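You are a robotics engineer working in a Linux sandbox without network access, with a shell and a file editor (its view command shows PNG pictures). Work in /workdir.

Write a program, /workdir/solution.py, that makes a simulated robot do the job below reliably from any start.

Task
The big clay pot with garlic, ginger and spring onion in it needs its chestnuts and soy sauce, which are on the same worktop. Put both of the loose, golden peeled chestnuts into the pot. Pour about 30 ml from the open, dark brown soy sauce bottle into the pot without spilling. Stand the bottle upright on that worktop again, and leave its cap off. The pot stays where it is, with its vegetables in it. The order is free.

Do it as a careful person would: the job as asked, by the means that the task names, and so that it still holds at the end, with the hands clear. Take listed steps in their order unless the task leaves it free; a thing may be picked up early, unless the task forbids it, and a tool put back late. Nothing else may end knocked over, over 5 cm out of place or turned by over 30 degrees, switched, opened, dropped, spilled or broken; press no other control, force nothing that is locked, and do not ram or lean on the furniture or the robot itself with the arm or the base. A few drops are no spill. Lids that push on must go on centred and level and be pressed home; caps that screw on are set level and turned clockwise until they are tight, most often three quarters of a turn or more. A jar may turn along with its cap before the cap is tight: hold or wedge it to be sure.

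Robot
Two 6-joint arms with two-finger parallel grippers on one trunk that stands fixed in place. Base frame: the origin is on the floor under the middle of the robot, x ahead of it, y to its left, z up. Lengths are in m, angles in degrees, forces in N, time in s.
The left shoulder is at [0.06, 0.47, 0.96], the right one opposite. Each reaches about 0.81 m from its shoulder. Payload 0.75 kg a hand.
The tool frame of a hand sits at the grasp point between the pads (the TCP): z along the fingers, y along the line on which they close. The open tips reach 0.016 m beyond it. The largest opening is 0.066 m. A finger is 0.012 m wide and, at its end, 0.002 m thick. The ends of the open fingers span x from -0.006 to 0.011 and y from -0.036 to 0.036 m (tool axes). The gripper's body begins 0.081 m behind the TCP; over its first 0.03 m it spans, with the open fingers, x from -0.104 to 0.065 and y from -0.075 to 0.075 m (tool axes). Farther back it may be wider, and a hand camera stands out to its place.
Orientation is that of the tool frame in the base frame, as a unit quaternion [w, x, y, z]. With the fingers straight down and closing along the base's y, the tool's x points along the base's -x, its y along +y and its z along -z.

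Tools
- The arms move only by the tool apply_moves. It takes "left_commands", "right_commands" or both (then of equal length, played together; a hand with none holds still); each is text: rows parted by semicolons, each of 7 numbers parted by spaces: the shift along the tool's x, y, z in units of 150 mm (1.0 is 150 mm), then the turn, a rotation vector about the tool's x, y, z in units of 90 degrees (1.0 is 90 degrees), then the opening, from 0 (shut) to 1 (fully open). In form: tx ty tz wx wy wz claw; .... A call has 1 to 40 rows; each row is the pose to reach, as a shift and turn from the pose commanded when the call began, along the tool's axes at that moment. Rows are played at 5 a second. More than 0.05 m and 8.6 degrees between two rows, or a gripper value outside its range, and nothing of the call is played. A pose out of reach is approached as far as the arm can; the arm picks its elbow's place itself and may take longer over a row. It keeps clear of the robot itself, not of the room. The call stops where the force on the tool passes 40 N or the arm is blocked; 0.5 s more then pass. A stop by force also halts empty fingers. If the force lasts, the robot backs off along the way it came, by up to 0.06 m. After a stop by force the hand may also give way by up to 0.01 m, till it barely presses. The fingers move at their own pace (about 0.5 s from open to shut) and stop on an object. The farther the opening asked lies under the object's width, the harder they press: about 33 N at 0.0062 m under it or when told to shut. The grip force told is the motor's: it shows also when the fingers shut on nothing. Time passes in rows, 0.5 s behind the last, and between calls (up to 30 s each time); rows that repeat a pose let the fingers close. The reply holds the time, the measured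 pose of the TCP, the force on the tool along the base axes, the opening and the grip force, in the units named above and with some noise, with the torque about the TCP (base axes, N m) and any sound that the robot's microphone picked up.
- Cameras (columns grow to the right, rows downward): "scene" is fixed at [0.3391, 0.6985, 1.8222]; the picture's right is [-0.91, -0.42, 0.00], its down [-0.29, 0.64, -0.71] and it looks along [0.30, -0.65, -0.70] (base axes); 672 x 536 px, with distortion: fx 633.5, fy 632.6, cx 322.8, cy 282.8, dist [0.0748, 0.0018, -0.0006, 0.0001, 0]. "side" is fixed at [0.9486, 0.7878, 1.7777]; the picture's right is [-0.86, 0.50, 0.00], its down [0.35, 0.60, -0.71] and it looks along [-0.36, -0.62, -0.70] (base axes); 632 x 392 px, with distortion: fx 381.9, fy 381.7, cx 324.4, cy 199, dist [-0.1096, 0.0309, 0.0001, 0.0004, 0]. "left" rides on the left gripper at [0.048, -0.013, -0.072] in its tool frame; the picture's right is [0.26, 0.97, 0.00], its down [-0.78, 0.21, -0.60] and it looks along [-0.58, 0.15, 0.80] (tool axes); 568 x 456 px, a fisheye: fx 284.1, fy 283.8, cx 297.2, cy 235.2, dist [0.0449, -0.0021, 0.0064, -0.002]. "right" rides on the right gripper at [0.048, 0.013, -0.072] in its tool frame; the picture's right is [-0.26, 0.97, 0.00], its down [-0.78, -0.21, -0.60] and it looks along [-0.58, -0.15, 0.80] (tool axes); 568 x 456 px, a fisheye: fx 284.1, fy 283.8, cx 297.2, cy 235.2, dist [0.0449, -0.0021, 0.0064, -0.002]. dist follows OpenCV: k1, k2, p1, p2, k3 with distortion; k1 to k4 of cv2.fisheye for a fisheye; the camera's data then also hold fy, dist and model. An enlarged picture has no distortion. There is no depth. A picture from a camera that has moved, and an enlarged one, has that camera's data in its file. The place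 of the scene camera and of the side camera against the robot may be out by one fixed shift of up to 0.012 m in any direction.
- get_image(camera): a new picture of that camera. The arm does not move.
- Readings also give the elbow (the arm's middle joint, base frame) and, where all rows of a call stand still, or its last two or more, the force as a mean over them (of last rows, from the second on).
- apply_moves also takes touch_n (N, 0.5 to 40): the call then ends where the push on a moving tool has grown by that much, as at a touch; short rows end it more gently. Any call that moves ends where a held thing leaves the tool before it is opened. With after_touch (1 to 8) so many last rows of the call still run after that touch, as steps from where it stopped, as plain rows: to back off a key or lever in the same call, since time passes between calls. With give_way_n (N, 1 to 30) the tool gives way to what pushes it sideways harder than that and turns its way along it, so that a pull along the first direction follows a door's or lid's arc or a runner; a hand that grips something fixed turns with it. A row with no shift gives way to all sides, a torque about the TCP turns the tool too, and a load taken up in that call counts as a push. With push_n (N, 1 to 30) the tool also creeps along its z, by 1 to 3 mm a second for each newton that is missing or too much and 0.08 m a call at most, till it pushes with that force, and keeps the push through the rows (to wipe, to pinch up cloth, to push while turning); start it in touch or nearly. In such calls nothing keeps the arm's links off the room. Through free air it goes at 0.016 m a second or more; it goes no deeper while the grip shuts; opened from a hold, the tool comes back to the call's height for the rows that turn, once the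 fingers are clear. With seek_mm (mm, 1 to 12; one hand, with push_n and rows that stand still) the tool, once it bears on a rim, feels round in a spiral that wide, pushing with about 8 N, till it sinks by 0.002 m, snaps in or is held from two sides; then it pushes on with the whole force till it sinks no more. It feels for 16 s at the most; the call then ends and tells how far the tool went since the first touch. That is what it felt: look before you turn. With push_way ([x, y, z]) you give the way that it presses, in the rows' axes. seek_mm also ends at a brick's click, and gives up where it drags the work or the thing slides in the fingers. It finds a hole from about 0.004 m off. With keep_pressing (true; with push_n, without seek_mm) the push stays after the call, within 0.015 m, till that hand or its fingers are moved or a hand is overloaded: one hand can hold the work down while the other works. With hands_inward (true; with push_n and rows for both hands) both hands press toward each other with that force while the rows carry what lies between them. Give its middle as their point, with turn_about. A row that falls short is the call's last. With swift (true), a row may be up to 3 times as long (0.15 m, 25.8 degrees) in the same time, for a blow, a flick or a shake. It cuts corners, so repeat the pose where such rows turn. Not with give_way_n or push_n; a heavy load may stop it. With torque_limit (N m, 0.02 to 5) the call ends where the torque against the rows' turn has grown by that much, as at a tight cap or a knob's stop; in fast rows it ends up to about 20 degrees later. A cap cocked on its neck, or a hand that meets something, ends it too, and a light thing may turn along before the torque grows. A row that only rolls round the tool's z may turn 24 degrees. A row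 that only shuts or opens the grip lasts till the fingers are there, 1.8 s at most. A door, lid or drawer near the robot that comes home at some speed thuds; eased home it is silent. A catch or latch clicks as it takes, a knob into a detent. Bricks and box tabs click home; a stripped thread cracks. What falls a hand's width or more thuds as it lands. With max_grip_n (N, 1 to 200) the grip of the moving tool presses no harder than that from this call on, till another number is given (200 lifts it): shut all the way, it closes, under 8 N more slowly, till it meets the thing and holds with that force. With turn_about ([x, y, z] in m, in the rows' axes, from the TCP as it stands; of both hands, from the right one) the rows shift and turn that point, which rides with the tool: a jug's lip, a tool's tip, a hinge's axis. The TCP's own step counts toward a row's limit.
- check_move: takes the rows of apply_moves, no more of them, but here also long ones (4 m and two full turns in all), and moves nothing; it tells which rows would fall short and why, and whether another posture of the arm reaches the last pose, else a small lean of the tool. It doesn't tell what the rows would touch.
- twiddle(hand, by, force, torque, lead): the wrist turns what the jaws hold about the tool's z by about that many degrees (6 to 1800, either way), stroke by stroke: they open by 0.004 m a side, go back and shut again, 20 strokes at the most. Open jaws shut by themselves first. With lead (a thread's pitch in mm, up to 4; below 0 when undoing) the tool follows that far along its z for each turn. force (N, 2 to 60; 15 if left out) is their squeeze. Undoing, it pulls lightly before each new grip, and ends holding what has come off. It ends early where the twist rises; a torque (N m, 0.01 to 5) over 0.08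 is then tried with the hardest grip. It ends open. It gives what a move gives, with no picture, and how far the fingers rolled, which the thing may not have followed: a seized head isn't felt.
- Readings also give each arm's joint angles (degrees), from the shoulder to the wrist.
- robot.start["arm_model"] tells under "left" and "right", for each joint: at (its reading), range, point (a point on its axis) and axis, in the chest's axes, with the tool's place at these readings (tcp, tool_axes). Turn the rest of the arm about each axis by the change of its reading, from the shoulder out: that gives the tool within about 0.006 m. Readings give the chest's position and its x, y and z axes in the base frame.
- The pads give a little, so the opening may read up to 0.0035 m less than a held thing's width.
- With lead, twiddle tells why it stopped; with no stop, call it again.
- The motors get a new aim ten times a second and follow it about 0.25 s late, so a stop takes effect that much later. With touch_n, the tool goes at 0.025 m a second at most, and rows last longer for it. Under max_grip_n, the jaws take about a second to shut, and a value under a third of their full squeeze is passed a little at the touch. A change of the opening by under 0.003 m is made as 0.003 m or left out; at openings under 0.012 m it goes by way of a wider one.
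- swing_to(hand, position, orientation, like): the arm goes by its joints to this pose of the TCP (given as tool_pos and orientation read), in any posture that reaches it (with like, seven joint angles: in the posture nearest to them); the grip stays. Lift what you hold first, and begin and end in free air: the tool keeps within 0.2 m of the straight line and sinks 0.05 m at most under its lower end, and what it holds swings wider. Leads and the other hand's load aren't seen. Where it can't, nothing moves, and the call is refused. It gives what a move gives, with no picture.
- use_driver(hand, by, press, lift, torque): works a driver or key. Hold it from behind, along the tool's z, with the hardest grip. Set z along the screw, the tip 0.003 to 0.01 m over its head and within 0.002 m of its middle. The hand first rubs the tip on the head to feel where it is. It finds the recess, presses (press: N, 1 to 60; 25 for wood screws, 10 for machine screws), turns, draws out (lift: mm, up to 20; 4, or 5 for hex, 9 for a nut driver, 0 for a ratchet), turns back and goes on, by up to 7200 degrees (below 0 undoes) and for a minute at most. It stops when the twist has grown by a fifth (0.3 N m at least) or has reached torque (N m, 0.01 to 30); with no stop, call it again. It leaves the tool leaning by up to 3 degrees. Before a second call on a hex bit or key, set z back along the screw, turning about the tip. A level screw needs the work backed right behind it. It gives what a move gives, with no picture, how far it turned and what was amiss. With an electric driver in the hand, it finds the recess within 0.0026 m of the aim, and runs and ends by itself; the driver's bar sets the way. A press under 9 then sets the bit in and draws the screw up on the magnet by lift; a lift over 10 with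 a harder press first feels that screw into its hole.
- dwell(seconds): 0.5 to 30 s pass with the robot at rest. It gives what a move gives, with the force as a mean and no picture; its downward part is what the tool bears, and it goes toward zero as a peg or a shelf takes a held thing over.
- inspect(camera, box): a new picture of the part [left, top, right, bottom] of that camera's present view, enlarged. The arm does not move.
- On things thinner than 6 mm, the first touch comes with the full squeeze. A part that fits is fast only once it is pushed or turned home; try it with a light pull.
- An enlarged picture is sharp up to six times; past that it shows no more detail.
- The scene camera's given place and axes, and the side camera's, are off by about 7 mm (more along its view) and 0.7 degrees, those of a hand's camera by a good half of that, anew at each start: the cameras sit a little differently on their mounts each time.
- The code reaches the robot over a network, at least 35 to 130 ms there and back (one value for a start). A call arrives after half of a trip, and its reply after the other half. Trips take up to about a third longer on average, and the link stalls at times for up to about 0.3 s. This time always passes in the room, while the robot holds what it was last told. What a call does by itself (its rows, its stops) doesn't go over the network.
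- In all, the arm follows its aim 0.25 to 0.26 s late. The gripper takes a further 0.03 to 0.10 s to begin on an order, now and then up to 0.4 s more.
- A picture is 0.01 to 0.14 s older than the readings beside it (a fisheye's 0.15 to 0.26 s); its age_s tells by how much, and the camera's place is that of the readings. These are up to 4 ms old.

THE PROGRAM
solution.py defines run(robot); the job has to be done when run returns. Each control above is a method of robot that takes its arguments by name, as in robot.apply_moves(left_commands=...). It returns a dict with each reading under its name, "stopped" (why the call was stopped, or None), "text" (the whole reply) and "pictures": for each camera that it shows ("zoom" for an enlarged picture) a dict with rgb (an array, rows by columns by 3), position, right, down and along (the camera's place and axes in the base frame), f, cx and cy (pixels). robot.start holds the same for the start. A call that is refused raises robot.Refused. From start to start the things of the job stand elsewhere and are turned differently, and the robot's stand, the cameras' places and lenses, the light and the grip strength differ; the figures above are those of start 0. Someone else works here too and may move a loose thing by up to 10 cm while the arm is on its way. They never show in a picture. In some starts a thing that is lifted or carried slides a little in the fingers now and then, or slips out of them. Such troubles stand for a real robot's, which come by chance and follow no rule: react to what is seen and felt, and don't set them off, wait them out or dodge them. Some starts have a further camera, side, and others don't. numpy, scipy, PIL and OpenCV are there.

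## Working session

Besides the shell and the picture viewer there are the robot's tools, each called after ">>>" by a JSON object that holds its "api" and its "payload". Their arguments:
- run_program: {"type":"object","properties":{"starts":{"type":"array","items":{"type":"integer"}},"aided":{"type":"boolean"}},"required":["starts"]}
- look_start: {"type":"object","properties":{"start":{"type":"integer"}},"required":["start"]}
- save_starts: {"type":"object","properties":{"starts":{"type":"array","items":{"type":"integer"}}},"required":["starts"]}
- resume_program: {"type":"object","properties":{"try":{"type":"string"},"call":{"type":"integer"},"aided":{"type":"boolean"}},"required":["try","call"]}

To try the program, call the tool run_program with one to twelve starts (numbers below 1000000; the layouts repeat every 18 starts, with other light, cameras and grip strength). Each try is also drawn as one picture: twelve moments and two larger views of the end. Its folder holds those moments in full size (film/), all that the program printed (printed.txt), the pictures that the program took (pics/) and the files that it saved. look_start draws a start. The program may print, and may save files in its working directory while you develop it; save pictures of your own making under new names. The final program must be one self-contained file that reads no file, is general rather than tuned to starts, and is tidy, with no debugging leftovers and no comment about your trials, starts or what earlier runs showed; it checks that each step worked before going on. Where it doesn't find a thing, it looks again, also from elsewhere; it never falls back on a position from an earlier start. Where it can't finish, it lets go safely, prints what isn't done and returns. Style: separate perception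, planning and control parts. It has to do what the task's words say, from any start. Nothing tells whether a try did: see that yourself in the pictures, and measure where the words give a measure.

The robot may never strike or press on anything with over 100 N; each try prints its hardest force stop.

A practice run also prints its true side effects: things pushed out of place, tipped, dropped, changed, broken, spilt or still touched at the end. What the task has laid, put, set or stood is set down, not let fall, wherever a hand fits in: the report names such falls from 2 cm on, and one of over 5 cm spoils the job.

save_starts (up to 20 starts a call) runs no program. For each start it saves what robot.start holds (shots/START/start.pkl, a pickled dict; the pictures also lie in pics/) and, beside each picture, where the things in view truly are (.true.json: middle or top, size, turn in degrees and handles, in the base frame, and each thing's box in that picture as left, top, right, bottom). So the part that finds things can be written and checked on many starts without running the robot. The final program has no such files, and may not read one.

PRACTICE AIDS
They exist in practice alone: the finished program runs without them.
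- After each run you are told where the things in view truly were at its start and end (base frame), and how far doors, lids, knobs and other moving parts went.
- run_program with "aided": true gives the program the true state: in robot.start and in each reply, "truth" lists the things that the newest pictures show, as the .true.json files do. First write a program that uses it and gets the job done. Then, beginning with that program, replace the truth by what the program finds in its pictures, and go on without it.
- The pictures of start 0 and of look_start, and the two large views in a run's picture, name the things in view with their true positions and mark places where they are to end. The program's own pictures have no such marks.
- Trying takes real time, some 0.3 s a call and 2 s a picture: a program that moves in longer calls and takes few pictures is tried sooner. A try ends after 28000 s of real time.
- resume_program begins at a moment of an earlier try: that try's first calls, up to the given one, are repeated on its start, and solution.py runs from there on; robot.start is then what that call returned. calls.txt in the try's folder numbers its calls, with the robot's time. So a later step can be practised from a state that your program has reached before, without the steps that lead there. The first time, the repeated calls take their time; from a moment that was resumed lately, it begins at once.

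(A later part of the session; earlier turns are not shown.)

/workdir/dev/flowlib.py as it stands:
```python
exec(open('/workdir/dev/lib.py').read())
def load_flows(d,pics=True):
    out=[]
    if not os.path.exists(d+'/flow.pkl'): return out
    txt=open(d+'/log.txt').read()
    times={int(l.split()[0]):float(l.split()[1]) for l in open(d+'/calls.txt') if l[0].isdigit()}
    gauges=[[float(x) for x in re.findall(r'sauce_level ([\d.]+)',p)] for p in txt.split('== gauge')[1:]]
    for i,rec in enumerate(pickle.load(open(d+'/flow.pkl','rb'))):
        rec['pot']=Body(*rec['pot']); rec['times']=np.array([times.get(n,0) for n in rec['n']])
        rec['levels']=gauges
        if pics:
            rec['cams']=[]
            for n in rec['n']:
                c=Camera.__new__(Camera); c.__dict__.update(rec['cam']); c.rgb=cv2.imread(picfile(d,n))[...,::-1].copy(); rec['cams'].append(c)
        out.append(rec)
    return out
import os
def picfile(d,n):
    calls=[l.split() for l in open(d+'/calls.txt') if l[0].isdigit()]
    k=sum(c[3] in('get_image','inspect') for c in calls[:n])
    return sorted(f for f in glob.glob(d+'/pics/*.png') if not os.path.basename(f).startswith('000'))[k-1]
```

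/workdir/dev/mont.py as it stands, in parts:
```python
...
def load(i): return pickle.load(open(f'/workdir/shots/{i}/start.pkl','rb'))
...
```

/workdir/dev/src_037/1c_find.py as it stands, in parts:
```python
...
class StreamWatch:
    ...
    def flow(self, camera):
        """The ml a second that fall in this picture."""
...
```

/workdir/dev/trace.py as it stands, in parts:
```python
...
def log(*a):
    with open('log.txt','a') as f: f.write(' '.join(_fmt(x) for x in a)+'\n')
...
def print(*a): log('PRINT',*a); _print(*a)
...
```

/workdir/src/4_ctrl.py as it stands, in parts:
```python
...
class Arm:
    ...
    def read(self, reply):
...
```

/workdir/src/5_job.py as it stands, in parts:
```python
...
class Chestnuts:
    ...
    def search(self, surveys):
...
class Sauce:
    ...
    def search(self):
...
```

```bash
cd /workdir && cat dev/t68.py | head -40; ls runs/031_start4000/pics | wc -l; cat runs/031_start4000/pics/283_zoom.json | head -c 900; python3 - <<'E'
import pickle
r=pickle.load(open('runs/031_start4000/hop5.pkl','rb'))
print(r['cam'],r['pot'],[x['n'] for x in r['rows']])
E
ls runs/031_start4000/pics | grep png | tr '\n' ' '
```

```text
import sys,glob,pickle,re
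exec(open('/workdir/dev/flowlib.py').read())
start=pickle.load(open(sorted(glob.glob('shots/*/start.pkl'))[0],'rb')); kin=Kinematics(start,'right')
for y in (-.08,.02,.07):
  for h in (.078,.098):
    pot=Body(np.array([.62,y,.91]),UP); ax=np.array([-np.cos(np.radians(15)),0,-np.sin(np.radians(15))]); held=Body(np.array([PAD,0,-.005])-ax*h,ax)
    u=np.cross(ax,[0,1,0]); pts=np.array([held.foot+ax*z+r*(np.cos(a)*u+np.sin(a)*np.array([0,1,0])) for z in np.arange(0,.18,.005) for r in [np.interp(z,BOTTLE_WALL[:,1],BOTTLE_WALL[:,0])] for a in np.arange(0,6.3,.2)])
    o=[]
    for tilt in (80,70,66,62,58):
        p=plan_pour(kin,held,pot,tilt,.18).shifted(-UP*.012)
        o.append('%d: %.0f/%.0f'%(tilt,1000*gap_to_pot(p.to_base(pts),pot),1000*gap_to_pot(p.to_base(hand_points('right',.05)),pot)))
    print(y,h,*o)
print([round(float(tilt_keeping(v)),1) for v in (220,195,165,140,110)])
280
{"position": [0.4417, -0.2859, 1.2235], "right": [-0.1829, 0.9792, 0.0879], "down": [0.5212, 0.0208, 0.8532], "along": [0.8337, 0.2019, -0.5141], "f": 687.9, "cx": 329.3, "cy": 673.2, "age_s": 0.236}scene (array([0.62102503, 0.01399077, 0.8780455 ]), array([-4.90776494e-03, -8.53334661e-05,  9.99987953e-01])) [108, 181, 183, 185, 187, 189, 191, 193, 195, 197, 199, 201, 203, 205, 207, 209, 211, 213, 215, 217, 219, 221, 223, 225, 227, 257]
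000_left.png 000_right.png 000_scene.png 000_side.png 002_left.png 004_left.png 007_right.png 009_right.png 011_left.png 014_left.png 016_left.png 018_left.png 021_left.png 023_left.png 029_left.png 039_left.png 042_left.png 044_left.png 048_left.png 051_left.png 056_left.png 061_left.png 067_left.png 076_left.png 080_right.png 083_right.png 086_right.png 088_right.png 089_zoom.png 091_right.png 093_zoom.png 095_left.png 098_left.png 099_right.png 101_right.png 105_right.png 109_right.png 113_right.png 116_right.png 119_right.png 121_right.png 124_right.png 125_left.png 126_left.png 127_zoom.png 129_zoom.png 130_zoom.png 131_zoom.png 132_zoom.png 133_zoom.png 134_zoom.png 135_zoom.png 136_zoom.png 137_zoom.png 140_zoom.png 141_zoom.png 142_zoom.png 143_zoom.png 144_zoom.png 146_zoom.png 147_zoom.png 148_zoom.png 149_zoom.png 150_zoom.png 151_zoom.png 153_zoom.png 154_zoom.png 155_zoom.png 156_zoom.png 157_zoom.png 159_zoom.png 160_zoom.png 161_zoom.png 162_zoom.png 163_zoom.png 164_zoom.png 166_zoom.png 167_zoom.png 168_zoom.png 169_zoom.png 171_zoom.png 172_zoom.png 174_zoom.png 175_zoom.png 176_zoom.png 177_zoom.png 178_zoom.png 180_zoom.png 181_zoom.png 182_zoom.png 183_zoom.png 184_zoom.png 186_zoom.png 187_zoom.png 188_zoom.png 189_zoom.png 190_zoom.png 192_zoom.png 193_zoom.png 194_zoom.png 195_zoom.png 196_zoom.png 198_zoom.png 199_zoom.png 201_zoom.png 203_zoom.png 205_zoom.png 207_zoom.png 209_zoom.png 211_zoom.png 213_zoom.png 215_zoom.png 218_zoom.png 220_zoom.png 222_zoom.png 224_zoom.png 226_zoom.png 228_zoom.png 230_zoom.png 232_zoom.png 235_zoom.png 237_zoom.png 239_zoom.png 241_zoom.png 243_zoom.png 245_zoom.png 247_zoom.png 250_zoom.png 252_zoom.png 254_zoom.png 260_right.png 262_right.png 275_right.png 278_right.png 280_right.png 282_right.png 283_zoom.png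 286_right.png 287_zoom.png 288_zoom.png 
```

```bash
cd /workdir && cat > dev/t72.py <<'E'
# top-down rectified views of the pot's floor from the fixed camera's enlarged pictures
import glob,cv2,numpy as np,pickle,json,sys
def rect(f,foot,S=300,half=.12):
    j=json.load(open(f[:-3]+'json')); im=cv2.imread(f)
    g=np.linspace(half,-half,S); X,Y=np.meshgrid(g,g,indexing='ij')
    P=np.stack([foot[0]+X,foot[1]+Y,0*X+foot[2]+.014],-1)-j['position']
    z=P@j['along']; u=j['cx']+j['f']*(P@j['right'])/z; v=j['cy']+j['f']*(P@j['down'])/z
    o=cv2.remap(im,u.astype('f4'),v.astype('f4'),cv2.INTER_LINEAR); o=np.clip(255*(o/np.percentile(o,98))**.75,0,255).astype('u1')
    cv2.circle(o,(S//2,S//2),int(.075/half*S/2),(255,255,0),1); cv2.drawMarker(o,(S//2,S//2),(255,255,0),0,8); return o
if __name__=='__main__':
  rows=[]
  for s in sys.argv[1:]:
    d=glob.glob('runs/*start'+s)[-1] if '/' not in s else s
    r=pickle.load(open(d+'/hop5.pkl','rb'))
    fs=[f for f in sorted(glob.glob(d+'/pics/*_zoom.png')) if json.load(open(f[:-3]+'json'))['position'][2]>1.55]
    V=[x['V'] for x in r['rows']][:len(fs)]; foot=np.array(r['pot'][0])
    ks=[0,1]+[int(np.argmin(np.abs(np.array(V)-v))) for v in (18,25)]+[len(fs)-2]
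    row=[]
    for k in ks:
        o=rect(fs[k],foot); cv2.putText(o,'%s %s V%.0f'%(s[-4:],r['v']['key'],V[k]),(4,16),0,.5,(0,255,0),1); row.append(o)
    rows.append(np.hstack(row))
  cv2.imwrite('dev/v.png',np.vstack(rows))
E
python3 dev/t72.py runs/031_start4000 runs/031_start4001 runs/031_start4002 runs/031_start4005
```

```text
(no output)
```

View /workdir/dev/v.png

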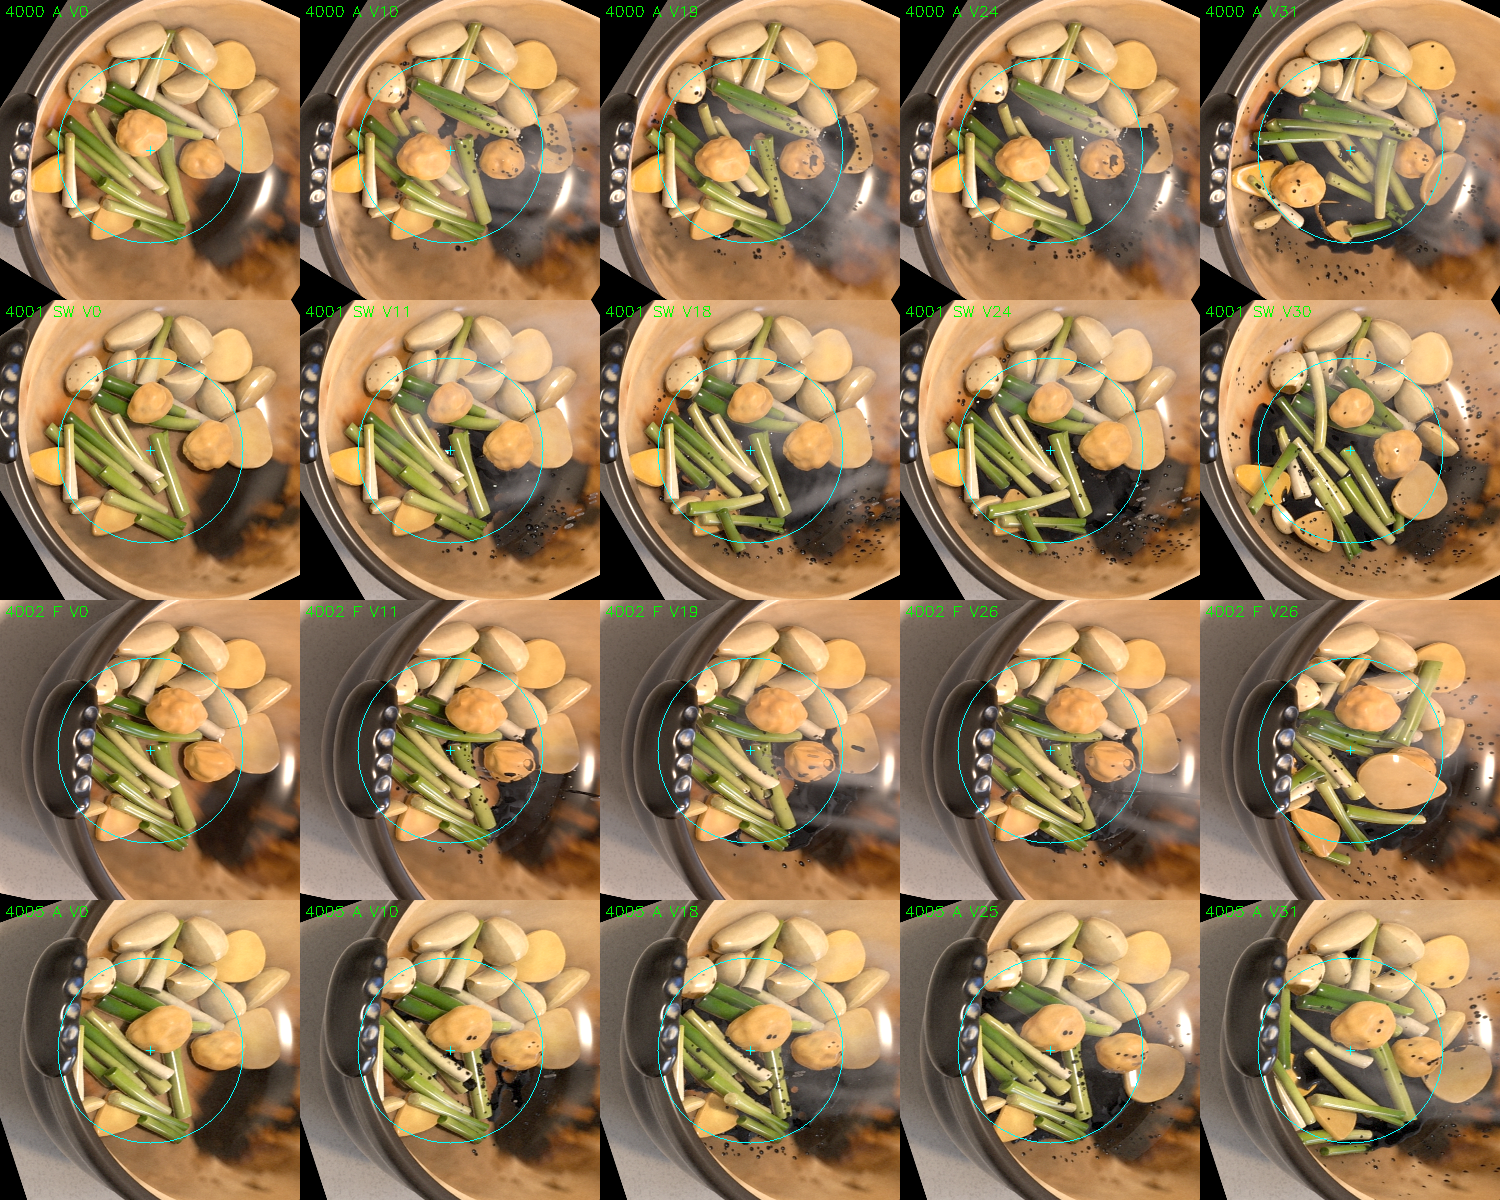

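```bash
cd /workdir && for s in 032_start4040 032_start4043 032_start4044 032_start4046 032_start4048 032_start4049 029_start2024 029_start2055; do echo "=== $s"; python3 - runs/$s/log.txt <<'E'
import sys,re
L=open(sys.argv[1]).read().split('\n')
i=[k for k,l in enumerate(L) if 'thud' in l and 'TEXT' in l]
b=[k for k,l in enumerate(L) if 'burst' in l and k<i[-1]+3][-1]
for l in L[b-1:i[-1]+2]:
    if re.match(r' #\d+ t',l): print(re.sub(r' err.* q \[.*\]','',l)[:110])
    elif 'thud' in l or '==' in l or 'burst' in l: print(l[:70])
E
done
```

```text
=== 032_start4040
 #297 t151.8 r n1 Pose([ 0.6339 -0.0804  1.0778] y14 p18) T85.69 
    seen 27.3 model 30.9 burst 31.9 max 1.98 n1 poured 0.0 veg z 
   TEXT heard: thud
 #299 t152.6 r n1 Pose([ 0.6334 -0.0805  1.0774] y14 p19) T78.72 
== stand right (Body([ 0.6393 -0.202   0.9133] ax [0. 0.]), Pose([ 0.6
   TEXT heard: thud
 #300 t156.0 r n14 Pose([ 0.6559 -0.1954  1.1421] y24 p34) T19.80 
=== 032_start4043
 #317 t152.0 r n1 Pose([ 0.664  -0.1234  1.0828] y10 p17) T85.22 
    seen 31.7 model 25.2 burst 30.2 max 0.19 n1 poured 0.0 veg z 
 #319 t152.9 r n1 Pose([ 0.6639 -0.1232  1.0824] y10 p18) T78.09 
== stand right (Body([ 0.6169 -0.265   0.9115] ax [0. 0.]), Pose([ 0.6
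   TEXT heard: thud, thud, thud
 #320 t156.2 r n14 Pose([ 0.6341 -0.2565  1.1542] y19 p33) T16.55 
   TEXT heard: thud
 #322 t158.8 r n9 Pose([ 0.6261 -0.262   1.0246] y19 p17) T0.98 
=== 032_start4044
 #239 t168.3 r n1 Pose([ 0.6604 -0.1154  1.0803] y11 p18) T85.96 
    seen 27.6 model 27.3 burst 30.1 max 4.74 n1 poured 0.0 veg z 
 #241 t169.4 r n1 Pose([ 0.6607 -0.1158  1.0807] y11 p18) T78.57 
== stand right (Body([ 0.5929 -0.2082  0.9111] ax [0. 0.]), Pose([ 0.6
   TEXT heard: thud, thud
 #242 t172.9 r n14 Pose([ 0.6093 -0.1986  1.1555] y25 p33) T15.70 
=== 032_start4046
 #361 t272.4 r n1 Pose([ 0.6398 -0.1447  1.0735] y10 p19) T84.45 
    seen 26.4 model 28.3 burst 30.7 max 9.94 n5 poured -0.2 veg z 
 #367 t273.7 r n1 Pose([ 0.6399 -0.1446  1.0736] y10 p19) T77.46 
== stand right (Body([ 0.5538 -0.2901  0.9122] ax [0. 0.]), Pose([ 0.5
   TEXT heard: thud
 #368 t277.1 r n14 Pose([ 0.5711 -0.2816  1.1553] y21 p33) T17.46 
=== 032_start4048
 #332 t173.9 r n1 Pose([ 0.6542 -0.1054  1.0814] y12 p18) T87.50 
    seen 28.3 model 29.9 burst 31.9 max 4.76 n1 poured 0.0 veg z 
 #334 t174.8 r n1 Pose([ 0.6547 -0.105   1.0823] y12 p18) T80.46 
== stand right (Body([ 0.5832 -0.2025  0.912 ] ax [0. 0.]), Pose([ 0.5
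 #335 t178.2 r n14 Pose([ 0.5967 -0.1941  1.155 ] y27 p33) T18.02 
 #337 t180.8 r n10 Pose([ 0.6002 -0.1903  1.0661] y28 p20) T5.29 
 #339 t181.8 r n1 Pose([ 0.5993 -0.1919  1.0598] y28 p20) T5.00 
 #340 t182.8 r n1 Pose([ 0.5991 -0.1918  1.0592] y28 p20) 
   TEXT heard: thud
 #341 t185.1 r n9 Pose([ 0.527  -0.2307  1.0981] y28 p21) 
=== 032_start4049
 #305 t156.6 r n1 Pose([ 0.657  -0.1128  1.0817] y11 p18) T87.60 
    seen 27.4 model 26.5 burst 30.0 max 7.18 n11 poured 0.0 veg z 
 #317 t158.2 r n1 Pose([ 0.657  -0.1124  1.0817] y11 p18) T80.80 
== stand right (Body([ 0.5465 -0.222   0.9139] ax [0. 0.]), Pose([ 0.5
 #318 t161.6 r n14 Pose([ 0.5556 -0.2191  1.1604] y27 p33) T17.19 
   TEXT heard: thud
 #320 t164.3 r n10 Pose([ 0.5478 -0.2213  1.0276] y27 p16) T1.03 
=== 029_start2024
 #326 t154.9 r n1 Pose([ 0.6382 -0.0803  1.0757] y14 p19) T86.48 
    seen 26.0 model 33.4 burst 30.6 max 2.01 n1 poured 0.0 veg z 
   TEXT heard: thud
 #328 t155.9 r n1 Pose([ 0.6386 -0.0804  1.076 ] y14 p18) T79.21 
=== 029_start2055
 #370 t174.2 r n1 Pose([ 0.6637 -0.0911  1.0832] y12 p6) T87.92 
    seen 29.8 model 29.7 burst 30.1 max 0.00 n1 poured 0.0 veg z 
 #372 t175.0 r n1 Pose([ 0.6635 -0.0901  1.0821] y12 p7) T80.87 
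== stand right (Body([ 0.6715 -0.1806  0.9086] ax [0. 0.]), Pose([ 0.6
 #373 t177.7 r n10 Pose([ 0.6547 -0.1003  1.1065] y12 p12) T51.00 
   TEXT heard: thud
 #374 t181.4 r n16 Pose([ 0.6459 -0.1944  1.1544] y26 p30) T14.79 
 #376 t186.1 r n11 Pose([ 0.6687 -0.1828  1.0806] y25 p12) T3.02 
 #378 t190.8 r n11 Pose([ 0.6787 -0.1772  1.0089] y25 p15) T0.31 
 #379 t191.6 r n1 Pose([ 0.6791 -0.1768  1.0049] y25 p15) T0.44 
 #380 t192.3 r n1 Pose([ 0.6794 -0.1768  0.9984] y25 p15) T0.07 
 #381 t193.1 r n1 Pose([ 0.6791 -0.1773  0.991 ] y25 p15) T0.06 
 #382 t193.9 r n1 Pose([ 0.6793 -0.1772  0.99  ] y25 p14) T0.52 
 #383 t194.6 r n1 Pose([ 0.6802 -0.1766  0.99  ] y25 p14) T1.36 
   TEXT heard: thud
 #384 t195.4 r n1 Pose([ 0.6804 -0.1764  0.99  ] y25 p13) T2.11 
```

```bash
cd /workdir && awk '/^def plan_return/,/^def tilt_of|^def plan_stream/' runs/032_start4040/solution.py | head -30; awk '/    def stand\(self/,/^def run/' runs/032_start4040/solution.py | head -30; for s in 4040 4043 4044 4046 4049 4041 4042 4045; do grep -A3 "== stand" runs/032_start$s/log.txt | grep "^ #[0-9]* t" | head -1 | cut -c1-200;  done; grep -B2 "== stand" runs/032_start4043/log.txt | head -3 | cut -c1-200; cat dev/t66.py | head -30
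```

```text
def plan_return(kin, held, pot, pose, grip):
    """Poses that right the bottle and take it back over its place, raised by the arm's sag."""
    way = [plan_pour(kin, held, pot, 50, 0.23, 0.09)] if tilt_of(pose, held) > 55 else []
    return [goal.shifted(UP * 0.03) for goal in way + [plan_carry(kin, grip.pose)]]


def plan_stream_view(kin, pot):
    def stand(self, arm, grip):
        """Brings the bottle back upright to where it stood, lets go and draws the hand off."""
        away = arm.pose.p - grip.pose.p
        if self.holds(arm) and (away[2] > 0.11 or np.linalg.norm(away[:2]) > 0.05):
            arm.move(*plan_return(arm.kin, self.held, arm.pot, arm.pose, grip))
            self.see_held(arm)
            arm.move(plan_stand(arm.kin, self.held, grip).shifted(UP * 0.035), step=0.025)
        if self.holds(arm):
            self.see_held(arm)
            down = plan_stand(arm.kin, self.held, grip)
            if arm.pose.p[2] > down.p[2] + 0.045:
                arm.move(down.shifted(UP * 0.028), step=0.008)
            arm.set_down(down)
        if arm.opening == 0:
            arm.set_jaws(FULL_OPENING)
        if arm.pose.p[2] < grip.pose.p[2] + 0.12:
            self.draw_off(arm, grip.bottle, grip.swivel, grip.pitch)


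def run(robot):
 #300 t156.0 r n14 Pose([ 0.6559 -0.1954  1.1421] y24 p34) err [ 11.   7. -43.] [ 0.5  4.2 -0.8] F [  1.   1. -13.] w 0.0488 g28 q [25 29 50  0 43  1] T19.80 
 #320 t156.2 r n14 Pose([ 0.6341 -0.2565  1.1542] y19 p33) err [  9.   6. -29.] [ 0.3  2.9 -0.9] F [23.  8.  3.] w 0.0486 g33 q [21 17 66  1 40  2] T16.55 
 #242 t172.9 r n14 Pose([ 0.6093 -0.1986  1.1555] y25 p33) err [  8.   6. -28.] [ 0.2  2.9 -0.7] F [21. 13.  4.] w 0.0487 g31 q [27 18 66  0 40  2] T15.70 
 #151 t194.7 r n7 Pose([ 0.5652 -0.2869  1.041 ] y20 p11) err [ 0.  2. 16.] [-0.2 -2.2 -0.1] F [ 3.  2. 16.] w 0.0429 g26 q [ 20   7 118   2 -24  -6] T4.51 
 #318 t161.6 r n14 Pose([ 0.5556 -0.2191  1.1604] y27 p33) err [  5.   5. -24.] [ 0.2  2.5 -0.9] F [18. 10.  5.] w 0.0498 g33 q [27  5 82  0 36  0] T17.19 
 #301 t162.6 r n14 Pose([ 0.6415 -0.2302  1.1526] y23 p33) err [ 11.   6. -32.] [-0.4  3.2 -0.7] F [22. 10.  1.] w 0.049 g33 q [22 22 60 -3 42 -3] T18.48 
 #284 t174.8 r n15 Pose([ 0.6586 -0.1946  1.1368] y25 p34) err [  9.   7. -42.] [-0.   4.3 -0.9] F [  1.   1. -12.] w 0.0479 g20 q [25 29 50 -2 46 -2] T18.19 
 #269 t235.8 r n14 Pose([ 0.6521 -0.3314  1.1474] y12 p34) err [  9.   3. -35.] [ 0.3  3.6 -0.3] F [  3.   2. -11.] w 0.0484 g33 q [14 17 68  1 39  2] T18.07 
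    seen 31.7 model 25.2 burst 30.2 max 0.19 n1 poured 0.0 veg z 
 #319 t152.9 r n1 Pose([ 0.6639 -0.1232  1.0824] y10 p18) err [  1.   2. -15.] [-1.1  0.5 -0.6] F [-1. -1. -0.] w 0.0486 g32 q [ 37  35  60 -59  28 -13] T78.09 
== stand right (Body([ 0.6169 -0.265   0.9115] ax [0. 0.]), Pose([ 0.6248 -0.2615  0.9928] y20 p15), Pose([ 0.6236 -0.26    0.9918] y20 p15), 0, 15) wall 1414
exec(open('/workdir/dev/t56.py').read().split("res=[]")[0])
import collections
S=collections.defaultdict(list)
for d in sorted(glob.glob('runs/'+sys.argv[1]+'*')):
    r=pickle.load(open(d+'/hop6.pkl','rb')); pot=Body(*r['pot']); prev=None; s=[]; pt=None
    for i,row in enumerate(r['rows']):
        m,_=green(picfile(d,row['n']),pot)
        a=0 if prev is None else (m>cv2.dilate(prev,np.ones((5,5),np.uint8))).sum()/10; prev=m
        P=[(n,np.array(c)) for n,c in row['things']]; mv=0
        if pt and P:
            C=np.array([[np.linalg.norm(x[1]-y[1])+(x[0]!=y[0]) for y in P] for x in pt]); ii,jj=lsa(C); dd=np.sort(C[ii,jj]); dd=dd[dd<1]
            mv=np.minimum(dd,.02)[:-1].sum()*1000
        pt=P or pt
        s.append('%s:%d/%d%s'%(row['what'],a,mv,'T'*row['thud']))
        if i: S[row['what']].append((a,mv,row['thud'],row['wall'],row['t']-r['rows'][i-1]['t'],i))
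    print(d[14:],' '.join(s[1:]))
for k,v in sorted(S.items()):
    v=np.array(v); print(k,len(v),'mean',np.round(v.mean(0),1),'median',np.round(np.median(v,0),1),'n>15',(v[:,0]>15).sum(),'n>40',(v[:,0]>40).sum())
```

```bash
cd /workdir && grep -n "rest wall\|broke" runs/037_*/log.txt | sed 's/Pose.*rest/rest/' | cut -c1-170; python3 - <<'E'
import glob,cv2,numpy as np
ims=[]
for s in (5020,5023,5027):
    d='runs/039_start%d/pics/'%s
    fs=sorted(glob.glob(d+'*_zoom.png'))
    for f in (fs[0],fs[-1]):
        im=cv2.imread(f)[::-1,::-1]; h,w=im.shape[:2]; im=cv2.resize(im,(int(w*520/h),520),interpolation=cv2.INTER_AREA); ims.append(np.clip(255*(im/255.)**.6,0,255).astype('u1'))
o=np.hstack(ims); print(o.shape); cv2.imwrite('dev/v.png',o)
E
awk '/^def sauce_level/,/^class |^def nut/' src/1c_find.py | head -50
```

```text
runs/037_start5004/log.txt:340: #408 t264.5 r n0 rest wall 234
runs/037_start5005/log.txt:239: #245 t195.9 r n0 rest wall 112
runs/037_start5005/log.txt:340: #390 t311.4 r n0 rest wall 330
runs/037_start5006/log.txt:307: #375 t249.3 r n0 rest wall 418
runs/037_start5007/log.txt:258:PRINT sauce: the controller broke the call off; the robot may have moved
runs/037_start5008/log.txt:241: #342 t196.4 r n0 rest wall 172
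runs/037_start5009/log.txt:229: #296 t188.3 r n0 rest wall 292
runs/037_start5010/log.txt:239: #411 t187.4 r n0 rest wall 92
runs/037_start5011/log.txt:242: #247 t202.9 r n0 rest wall 231
runs/037_start5012/log.txt:234: #201 t194.8 r n0 rest wall 454
runs/037_start5013/log.txt:254: #307 t200.1 r n0 rest wall 291
runs/037_start5014/log.txt:257:PRINT sauce: the controller broke the call off; the robot may have moved
runs/037_start5015/log.txt:267:PRINT sauce: the controller broke the call off; the robot may have moved
(520, 3120, 3)
def sauce_level(camera, bottle):
    """The sauce's height in a bottle seen steeply from above, by the far edge of its surface."""
    eye, step = camera.position, 0.0002
    heights = np.arange(0.03, 0.0955, step)
    wall = (ring(bottle, SAUCE_RADIUS, 0, np.linspace(115, 245, 53), eye)[0]
            + heights[:, None, None] * bottle.axis)
    red = log_colour(camera, 0.8)[..., 0]
    above, below = (sum(sample(red, camera.project(wall + bottle.axis * sign * d))
                        for d in (0.0005, 0.001)) / 2 for sign in (1, -1))
    # The label may hide a point whose line of sight leaves the bottle below the label's top.
    sight, outward = unit(eye - wall), wall[0] - bottle.foot - heights[0] * bottle.axis
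    rise = sight @ bottle.axis
    chord = -2 * (sight * outward).sum(-1) / (1 - rise ** 2)
    open_to_view = heights[:, None] + chord * rise > LABEL_EDGES[-1] + 0.002
    scores = ((np.tanh((above - below) / 0.7) * open_to_view).sum(1)
              / np.maximum(open_to_view.sum(1), 25))
    if scores.max() < 0.2:
        return None
    first = np.argmax(scores > 0.6 * scores.max())
    return heights[first + scores[first:first + 12].argmax()]


def finger_outline(pose, width):
    """The edges of the two fingertips that a hand's camera sees against the room."""
    edges = (([-0.0023, 0, 0.016], [0.0073, 0, 0.016], 6),
             ([-0.0023, 0, 0.016], [-0.0092, 0, -0.024], 12),
             ([0.0073, 0.0018, 0.016], [0.0171, 0.0145, -0.024], 12))
    points, tangents = [], []
    for sign in (-1, 1):
        for start, end, count in edges:
            line = (np.linspace(start, end, 2 * count + 1)[1::2] + [0, width / 2, 0]) * [1, sign, 1]
            points.append(line)
            tangents.append(np.tile(unit(line[-1] - line[0]), (count, 1)))
    return pose.to_base(np.vstack(points)), np.vstack(tangents) @ pose.R.T


def mount_error(camera, pose, width):
    """How far a hand's camera sits from its given place (tool axes), with the score."""
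    edges, (points, tangents) = Edges(camera), finger_outline(pose, width)
    shifts = np.mgrid[-9:10, -9:10, -10:11:2].reshape(3, -1).T * 0.001
    rough = shifts[edges.score(points - (shifts @ pose.R.T)[:, None], tangents).argmax()]
    fine, score = edges.fit(lambda x: (points - pose.R @ (rough + x), tangents),
                            [0.004] * 3, (3, 2, 1.5))
    return rough + fine, score


# Radii are in radians, the smaller first; a clean blob has a chestnut's colour and pale surround.
Blob = namedtuple("Blob", "ray radii clean")
CASTS = (0.0, 0.15)                        # how much warmer a lamp may make the worktop
```

View /workdir/dev/v.png

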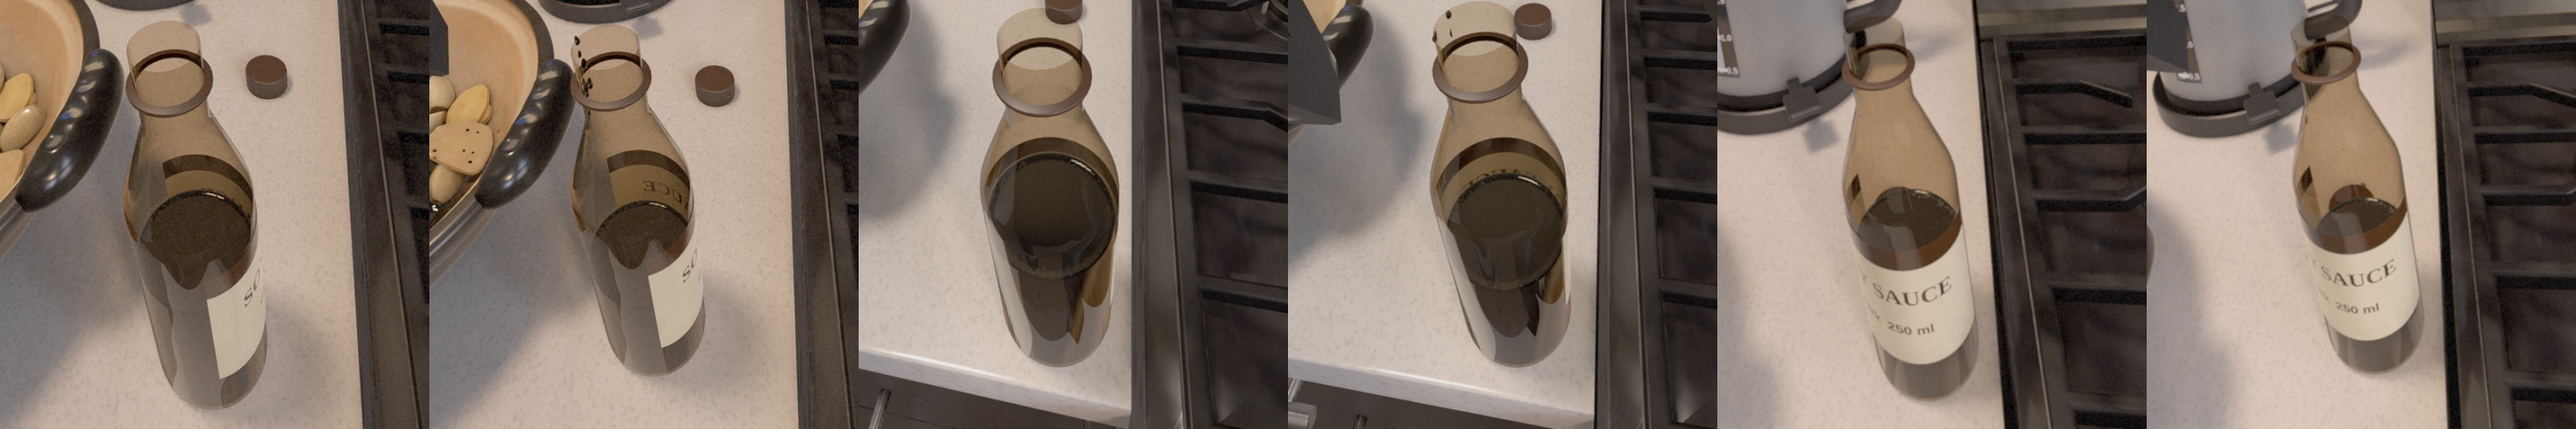

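```bash
cd /workdir && cat > dev/t73.py <<'E'
import glob,re,sys,numpy as np
for d in sorted(sum([glob.glob('runs/%s*'%a) for a in sys.argv[1:]],[])):
    L=open(d+'/log.txt').read().split('\n')
    w=lambda k:[int(l.split('wall ')[-1]) for l in L if l.startswith('== '+k) and 'wall' in l]
    try:
        b=[i for i,l in enumerate(L) if 'burst' in l][-1]
    except: continue
    rest=[l.split('rest wall')[1].split()[0] for l in L if 'rest wall' in l]
    tb=re.search(r' n\d+ (W\d+)?',L[b+1] if L[b+1].startswith(' #') else L[b+2])
    t=lambda k:[i for i,l in enumerate(L) if l.startswith('== '+k)][-1]
    def simt(i): return [float(m[1]) for l in L[:i] for m in [re.match(r' #\d+ t([\d.]+)',l)] if m][-1]
    pre=w('serve')[0]/simt([i for i,l in enumerate(L) if l.startswith('== serve')][0])
    about=[l for l in L if 'PRINT about' in l]
    print(d[5:],'dose',about[-1][12:15] if about else '','pre %.1f'%pre,'pour wall',w('stand')[-1]-w('pour')[-1],'rest',rest,'back',tb and tb[1],'stand wall',w('gauge')[-1]-w('stand')[-1],'(%.0f s)'%(simt(t('gauge'))-simt(t('stand'))),'gauge wall',w('park')[-1]-w('gauge')[-1],'T'*sum('thud' in l for l in L[b-30:]))
E
python3 dev/t73.py 025 026 029 032 037 039
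```

```text
025_start1001 dose 29  pre 1.5 pour wall 746 rest [] back None stand wall 169 (32 s) gauge wall 27 
025_start1002 dose 38  pre 1.6 pour wall 616 rest [] back None stand wall 400 (34 s) gauge wall 60 
025_start1003 dose 40  pre 1.6 pour wall 949 rest [] back None stand wall 278 (31 s) gauge wall 52 
025_start1004 dose 31  pre 1.7 pour wall 518 rest [] back None stand wall 237 (28 s) gauge wall 26 
026_start1005 dose 30  pre 2.1 pour wall 1464 rest [] back None stand wall 215 (24 s) gauge wall 20 
026_start1006 dose 29  pre 2.0 pour wall 1022 rest [] back None stand wall 390 (28 s) gauge wall 33 
026_start1007 dose 28  pre 2.0 pour wall 1333 rest [] back None stand wall 168 (26 s) gauge wall 22 
026_start1008 dose 30  pre 2.0 pour wall 991 rest [] back None stand wall 307 (28 s) gauge wall 22 
026_start1009 dose 34  pre 2.0 pour wall 523 rest [] back None stand wall 305 (28 s) gauge wall 77 
026_start1010 dose 27  pre 2.0 pour wall 961 rest [] back None stand wall 125 (26 s) gauge wall 21 
026_start1011 dose 31  pre 1.9 pour wall 1233 rest [] back None stand wall 239 (28 s) gauge wall 43 
026_start1022 dose 27  pre 2.0 pour wall 983 rest [] back None stand wall 108 (25 s) gauge wall 24 
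029_start2024 dose 35  pre 1.4 pour wall 1619 rest [] back None stand wall 341 (27 s) gauge wall 81 T
029_start2035 dose 25  pre 1.3 pour wall 1144 rest [] back None stand wall 165 (27 s) gauge wall 37 
029_start2037 dose 35  pre 1.3 pour wall 1309 rest [] back None stand wall 373 (27 s) gauge wall 60 
029_start2042 dose 31  pre 1.3 pour wall 1111 rest [] back None stand wall 365 (28 s) gauge wall 53 
029_start2055 dose 32  pre 1.4 pour wall 1607 rest [] back None stand wall 348 (26 s) gauge wall 67 TT
029_start2073 dose 32  pre 1.4 pour wall 1529 rest [] back None stand wall 252 (26 s) gauge wall 64 
032_start4021 dose 28  pre 1.8 pour wall 1257 rest [] back None stand wall 262 (14 s) gauge wall 35 
032_start4039 dose 33  pre 1.9 pour wall 592 rest [] back None stand wall 165 (14 s) gauge wall 53 
032_start4040 dose 32  pre 1.9 pour wall 1302 rest [] back None stand wall 299 (14 s) gauge wall 54 TT
032_start4041 dose 26  pre 1.8 pour wall 1082 rest [] back None stand wall 341 (14 s) gauge wall 47 
032_start4042 dose 30  pre 1.7 pour wall 1158 rest [] back None stand wall 469 (15 s) gauge wall 91 
032_start4043 dose 30  pre 1.9 pour wall 444 rest [] back None stand wall 149 (14 s) gauge wall 62 
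032_start4044 dose 31  pre 1.8 pour wall 967 rest [] back None stand wall 472 (15 s) gauge wall 115 T
032_start4045 dose 28  pre 1.7 pour wall 941 rest [] back None stand wall 283 (17 s) gauge wall 33 
032_start4046 dose 27  pre 1.9 pour wall 953 rest [] back None stand wall 237 (14 s) gauge wall 25 T
032_start4047 dose 27  pre 1.8 pour wall 871 rest [] back None stand wall 549 (18 s) gauge wall 140 
032_start4048 dose 34  pre 1.8 pour wall 1566 rest [] back None stand wall 208 (12 s) gauge wall 57 T
032_start4049 dose 25  pre 1.9 pour wall 1201 rest [] back None stand wall 323 (15 s) gauge wall 47 T
037_start5004 dose 26  pre 1.7 pour wall 2136 rest ['234'] back None stand wall 112 (21 s) gauge wall 32 
037_start5005 dose 32  pre 1.8 pour wall 1074 rest ['112', '330'] back None stand wall 175 (25 s) gauge wall 27 
037_start5006 dose 28  pre 1.6 pour wall 1991 rest ['418'] back None stand wall 317 (21 s) gauge wall 29 
037_start5007 dose 32  pre 2.0 pour wall 2139 rest [] back None stand wall 606 (45 s) gauge wall 56 
037_start5008 dose 31  pre 1.9 pour wall 2053 rest ['172'] back None stand wall 540 (23 s) gauge wall 64 T
037_start5009 dose 29  pre 1.9 pour wall 1829 rest ['292'] back None stand wall 594 (22 s) gauge wall 98 T
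037_start5010 dose 29  pre 1.9 pour wall 2570 rest ['92'] back None stand wall 193 (21 s) gauge wall 66 
037_start5011 dose 28  pre 1.8 pour wall 1639 rest ['231'] back None stand wall 497 (23 s) gauge wall 44 
037_start5012 dose 31  pre 1.8 pour wall 1638 rest ['454'] back None stand wall 263 (22 s) gauge wall 66 
037_start5013 dose 30  pre 1.8 pour wall 2055 rest ['291'] back None stand wall 194 (21 s) gauge wall 52 
037_start5014 dose 27  pre 1.9 pour wall 1945 rest [] back None stand wall 246 (46 s) gauge wall 58 
037_start5015 dose 29  pre 1.9 pour wall 1939 rest [] back None stand wall 281 (45 s) gauge wall 59 
039_start5016 dose 29  pre 2.6 pour wall 2711 rest ['1056'] back W68 stand wall 168 (22 s) gauge wall 90 T
039_start5017 dose 32  pre 2.5 pour wall 1840 rest ['598'] back W34 stand wall 88 (20 s) gauge wall 48 
039_start5018 dose 32  pre 2.5 pour wall 3142 rest ['1749'] back W47 stand wall 352 (20 s) gauge wall 56 
039_start5019 dose 27  pre 2.5 pour wall 2524 rest ['286'] back W115 stand wall 99 (23 s) gauge wall 47 
039_start5020 dose 30  pre 2.7 pour wall 2756 rest ['913'] back W38 stand wall 131 (21 s) gauge wall 122 
039_start5021 dose 27  pre 2.5 pour wall 1971 rest ['513'] back W59 stand wall 402 (22 s) gauge wall 130 T
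039_start5022 dose 31  pre 2.3 pour wall 2426 rest ['766'] back W35 stand wall 86 (22 s) gauge wall 49 
039_start5023 dose 30  pre 2.7 pour wall 3412 rest ['1537'] back W74 stand wall 134 (24 s) gauge wall 31 
039_start5024 dose 30  pre 2.5 pour wall 2591 rest ['706'] back W40 stand wall 81 (20 s) gauge wall 70 
039_start5025 dose 34  pre 2.6 pour wall 3657 rest ['1324'] back W79 stand wall 332 (20 s) gauge wall 77 T
039_start5026 dose 27  pre 2.4 pour wall 1900 rest ['342'] back W112 stand wall 125 (30 s) gauge wall 46 
039_start5027 dose 27  pre 2.6 pour wall 2733 rest ['679'] back W51 stand wall 122 (20 s) gauge wall 136 
```

```bash
cd /workdir && cat > dev/t74.py <<'E'
import glob,re,sys,numpy as np,pickle
rows=[]
for d in sorted(sum([glob.glob('runs/%s*'%a) for a in sys.argv[1:]],[])):
    L=open(d+'/log.txt').read().split('\n')
    ip=[i for i,l in enumerate(L) if l.startswith('== pour')]
    ip=[i for i in ip if any('burst' in l for l in L[i:i+30])]
    if len(ip)!=1: continue
    B=[];T=0
    for l in L[ip[0]:]:
        m=re.search(r' t([\d.]+) r .* T([\d.]+)',l)
        if m: t,T=float(m[1]),float(m[2])
        m=re.search(r'seen ([\d.]+) model ([\d.]+) burst ([\d.]+) max ([\d.]+) n(\d+)',l)
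        if m: B.append((t,T,*map(float,m.groups())))
    lv=[(i,float(l.split()[1])) for i,l in enumerate(L) if 'sauce_level' in l and 'None' not in l]
    a=[v for i,v in lv if i<ip[0]][-2:]; b=[v for i,v in lv if i>ip[0]][-2:]
    g=1e6*np.pi*.0259**2*(np.mean(a)-np.mean(b))
    f=pickle.load(open(d+'/flow.pkl','rb'))[-1]
    B=np.array(B); k=np.argmax(B[:,2]>3)
    print(d[5:],'g %.1f'%g,'(%.1f %.1f)'%(2107*np.ptp(a),2107*np.ptp(b)),'seen %.1f model %.1f amt %.1f n%d'%(*B[-1,2:5],B[-1,6]),'prev amt %.1f dT %.2f'%(B[-2,4],B[-1,1]-B[-2,1]),'flow %.1f'%np.mean(f['m'][-7:]),'Ttot %.2f'%(B[-1,1]-B[k,1]),'dur %.1f'%(f['times'][-1]-B[k,0]))
    rows.append((int(d[5:8]),g,*B[-1,2:5],B[-2,4],B[-1,1]-B[-2,1],np.mean(f['m'][-7:]),B[-1,1]-B[k,1],f['times'][-1]-B[k,0],B[-1,6]))
np.save('dev/t74.npy',rows)
E
python3 dev/t74.py 026 029 032 037 039
```

```text
026_start1005 g 29.9 (2.1 0.4) seen 32.4 model 27.6 amt 30.6 n1 prev amt 29.8 dT 0.23 flow 0.7 Ttot 1.56 dur 16.2
026_start1006 g 29.1 (0.8 0.8) seen 30.3 model 29.8 amt 31.0 n1 prev amt 28.7 dT 0.43 flow 1.8 Ttot 1.97 dur 14.0
026_start1007 g 28.5 (0.4 1.7) seen 29.6 model 28.4 amt 30.1 n10 prev amt 26.0 dT 0.56 flow 2.8 Ttot 1.80 dur 13.3
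026_start1008 g 29.7 (0.4 0.8) seen 30.3 model 28.9 amt 30.0 n7 prev amt 27.4 dT 0.45 flow 1.2 Ttot 1.25 dur 10.5
026_start1010 g 26.8 (0.0 0.4) seen 24.2 model 30.2 amt 30.9 n7 prev amt 21.8 dT 0.70 flow 5.1 Ttot 1.91 dur 12.7
026_start1011 g 30.8 (0.4 0.4) seen 29.0 model 29.5 amt 31.9 n2 prev amt 25.9 dT 0.54 flow 4.9 Ttot 1.87 dur 11.9
026_start1022 g 27.2 (0.4 0.0) seen 27.3 model 26.7 amt 30.1 n19 prev amt 19.4 dT 0.68 flow 5.9 Ttot 1.59 dur 10.5
029_start2024 g 35.4 (0.0 0.0) seen 26.0 model 33.4 amt 30.6 n1 prev amt 28.1 dT 0.71 flow 0.5 Ttot 2.12 dur 12.3
029_start2035 g 24.7 (0.0 0.4) seen 28.1 model 31.0 amt 30.0 n6 prev amt 28.9 dT 0.07 flow 0.2 Ttot 1.71 dur 13.6
029_start2037 g 35.2 (0.0 0.4) seen 29.2 model 29.6 amt 30.1 n18 prev amt 22.3 dT 0.49 flow 2.1 Ttot 1.70 dur 14.0
029_start2042 g 31.4 (0.4 0.8) seen 28.9 model 32.3 amt 31.4 n1 prev amt 28.3 dT 0.64 flow 1.6 Ttot 2.04 dur 11.5
029_start2055 g 32.5 (0.4 0.4) seen 29.8 model 29.7 amt 30.1 n1 prev amt 28.2 dT 0.68 flow 0.4 Ttot 1.82 dur 11.9
029_start2073 g 31.8 (0.4 0.8) seen 25.0 model 31.8 amt 30.1 n11 prev amt 23.6 dT 0.89 flow 5.3 Ttot 2.11 dur 12.3
032_start4021 g 28.0 (0.8 0.4) seen 26.0 model 27.9 amt 30.1 n9 prev amt 24.3 dT 0.83 flow 4.1 Ttot 1.92 dur 10.8
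032_start4040 g 32.2 (0.0 0.4) seen 27.3 model 30.9 amt 31.9 n1 prev amt 29.9 dT 0.63 flow 1.0 Ttot 1.80 dur 9.9
032_start4041 g 25.5 (2.5 0.4) seen 30.1 model 24.8 amt 30.1 n33 prev amt 16.9 dT 0.72 flow 3.4 Ttot 1.26 dur 10.5
032_start4042 g 30.3 (0.0 0.0) seen 31.0 model 25.7 amt 30.3 n1 prev amt 28.8 dT 0.29 flow 1.5 Ttot 0.99 dur 11.6
032_start4044 g 31.0 (0.4 0.0) seen 27.6 model 27.3 amt 30.1 n1 prev amt 26.4 dT 0.68 flow 2.2 Ttot 1.82 dur 10.7
032_start4045 g 28.2 (0.0 0.0) seen 27.4 model 27.3 amt 30.1 n21 prev amt 18.2 dT 0.87 flow 2.4 Ttot 1.42 dur 12.5
032_start4046 g 27.2 (0.4 0.0) seen 26.4 model 28.3 amt 30.7 n5 prev amt 25.7 dT 0.61 flow 4.4 Ttot 1.98 dur 11.5
032_start4047 g 27.0 (0.0 0.0) seen 25.3 model 31.2 amt 31.4 n1 prev amt 26.0 dT 0.99 flow 1.7 Ttot 2.43 dur 13.0
032_start4048 g 49.5 (32.4 0.0) seen 28.3 model 29.9 amt 31.9 n1 prev amt 28.9 dT 0.70 flow 1.9 Ttot 2.40 dur 12.8
032_start4049 g 26.3 (13.1 9.3) seen 27.4 model 26.5 amt 30.0 n11 prev amt 23.1 dT 0.87 flow 4.3 Ttot 2.02 dur 11.5
037_start5004 g 25.9 (0.4 0.0) seen 25.8 model 29.4 amt 30.0 n10 prev amt 25.3 dT 0.64 flow 2.7 Ttot 1.82 dur 10.7
037_start5006 g 28.2 (0.0 0.0) seen 27.3 model 29.6 amt 30.8 n1 prev amt 27.2 dT 0.66 flow 1.6 Ttot 2.24 dur 11.0
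037_start5007 g 32.0 (2.1 0.4) seen 24.7 model 30.4 amt 30.1 n2 prev amt 27.0 dT 0.58 flow 1.1 Ttot 1.81 dur 10.1
037_start5008 g 30.6 (0.4 0.0) seen 24.3 model 30.1 amt 30.2 n17 prev amt 23.4 dT 0.82 flow 2.3 Ttot 1.69 dur 10.7
037_start5009 g 29.3 (0.0 0.4) seen 32.4 model 24.3 amt 30.1 n26 prev amt 19.7 dT 0.74 flow 2.9 Ttot 1.29 dur 9.9
037_start5010 g 26.3 (0.8 5.5) seen 28.0 model 28.8 amt 30.0 n16 prev amt 28.7 dT 0.12 flow 0.0 Ttot 1.08 dur 10.8
037_start5011 g 27.8 (0.4 0.4) seen 32.6 model 24.8 amt 30.1 n16 prev amt 22.6 dT 0.62 flow 2.4 Ttot 1.01 dur 10.3
037_start5012 g 31.0 (0.4 0.0) seen 24.8 model 29.3 amt 30.3 n6 prev amt 21.7 dT 0.87 flow 4.4 Ttot 2.06 dur 9.1
037_start5013 g 29.5 (0.4 0.4) seen 31.0 model 24.5 amt 30.1 n22 prev amt 20.1 dT 0.21 flow 3.9 Ttot 1.31 dur 10.5
037_start5014 g 26.6 (0.0 0.8) seen 27.4 model 27.0 amt 30.2 n11 prev amt 21.3 dT 1.07 flow 5.6 Ttot 1.76 dur 11.7
037_start5015 g 28.7 (0.4 0.4) seen 31.5 model 26.3 amt 30.2 n2 prev amt 27.9 dT 0.65 flow 1.0 Ttot 2.05 dur 14.5
039_start5016 g 28.9 (0.0 0.4) seen 24.2 model 30.6 amt 30.0 n1 prev amt 27.3 dT 0.72 flow 1.6 Ttot 2.08 dur 11.8
039_start5017 g 31.6 (0.0 0.0) seen 26.9 model 31.8 amt 31.8 n1 prev amt 29.8 dT 0.09 flow 1.4 Ttot 1.78 dur 10.2
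039_start5018 g 32.5 (0.4 0.4) seen 29.3 model 33.4 amt 33.7 n1 prev amt 29.7 dT 0.70 flow 1.6 Ttot 2.45 dur 12.7
039_start5019 g 27.2 (2.1 0.0) seen 29.5 model 27.0 amt 30.6 n6 prev amt 24.7 dT 0.57 flow 5.1 Ttot 1.64 dur 11.8
039_start5020 g 29.7 (5.5 5.9) seen 27.3 model 28.8 amt 30.2 n3 prev amt 27.0 dT 0.66 flow 1.9 Ttot 1.94 dur 12.3
039_start5021 g 26.6 (0.0 0.0) seen 29.6 model 26.9 amt 30.2 n7 prev amt 26.0 dT 0.25 flow 2.4 Ttot 1.73 dur 11.7
039_start5022 g 31.4 (0.0 0.4) seen 29.1 model 27.7 amt 30.0 n3 prev amt 28.1 dT 0.30 flow 1.0 Ttot 1.92 dur 14.0
039_start5023 g 30.1 (1.3 0.8) seen 27.3 model 28.7 amt 30.1 n5 prev amt 27.0 dT 0.54 flow 2.2 Ttot 2.14 dur 12.8
039_start5024 g 27.6 (0.0 5.5) seen 31.4 model 25.4 amt 30.2 n8 prev amt 26.4 dT 0.34 flow 4.2 Ttot 1.17 dur 11.8
039_start5025 g 33.9 (0.0 0.4) seen 26.0 model 29.1 amt 30.3 n9 prev amt 24.6 dT 0.53 flow 4.1 Ttot 2.39 dur 11.7
039_start5026 g 27.4 (0.8 0.0) seen 28.7 model 28.4 amt 30.6 n1 prev amt 26.9 dT 0.65 flow 1.9 Ttot 2.16 dur 11.5
039_start5027 g 33.7 (0.8 13.5) seen 24.5 model 29.7 amt 30.1 n14 prev amt 24.1 dT 0.66 flow 2.8 Ttot 1.80 dur 11.0
```

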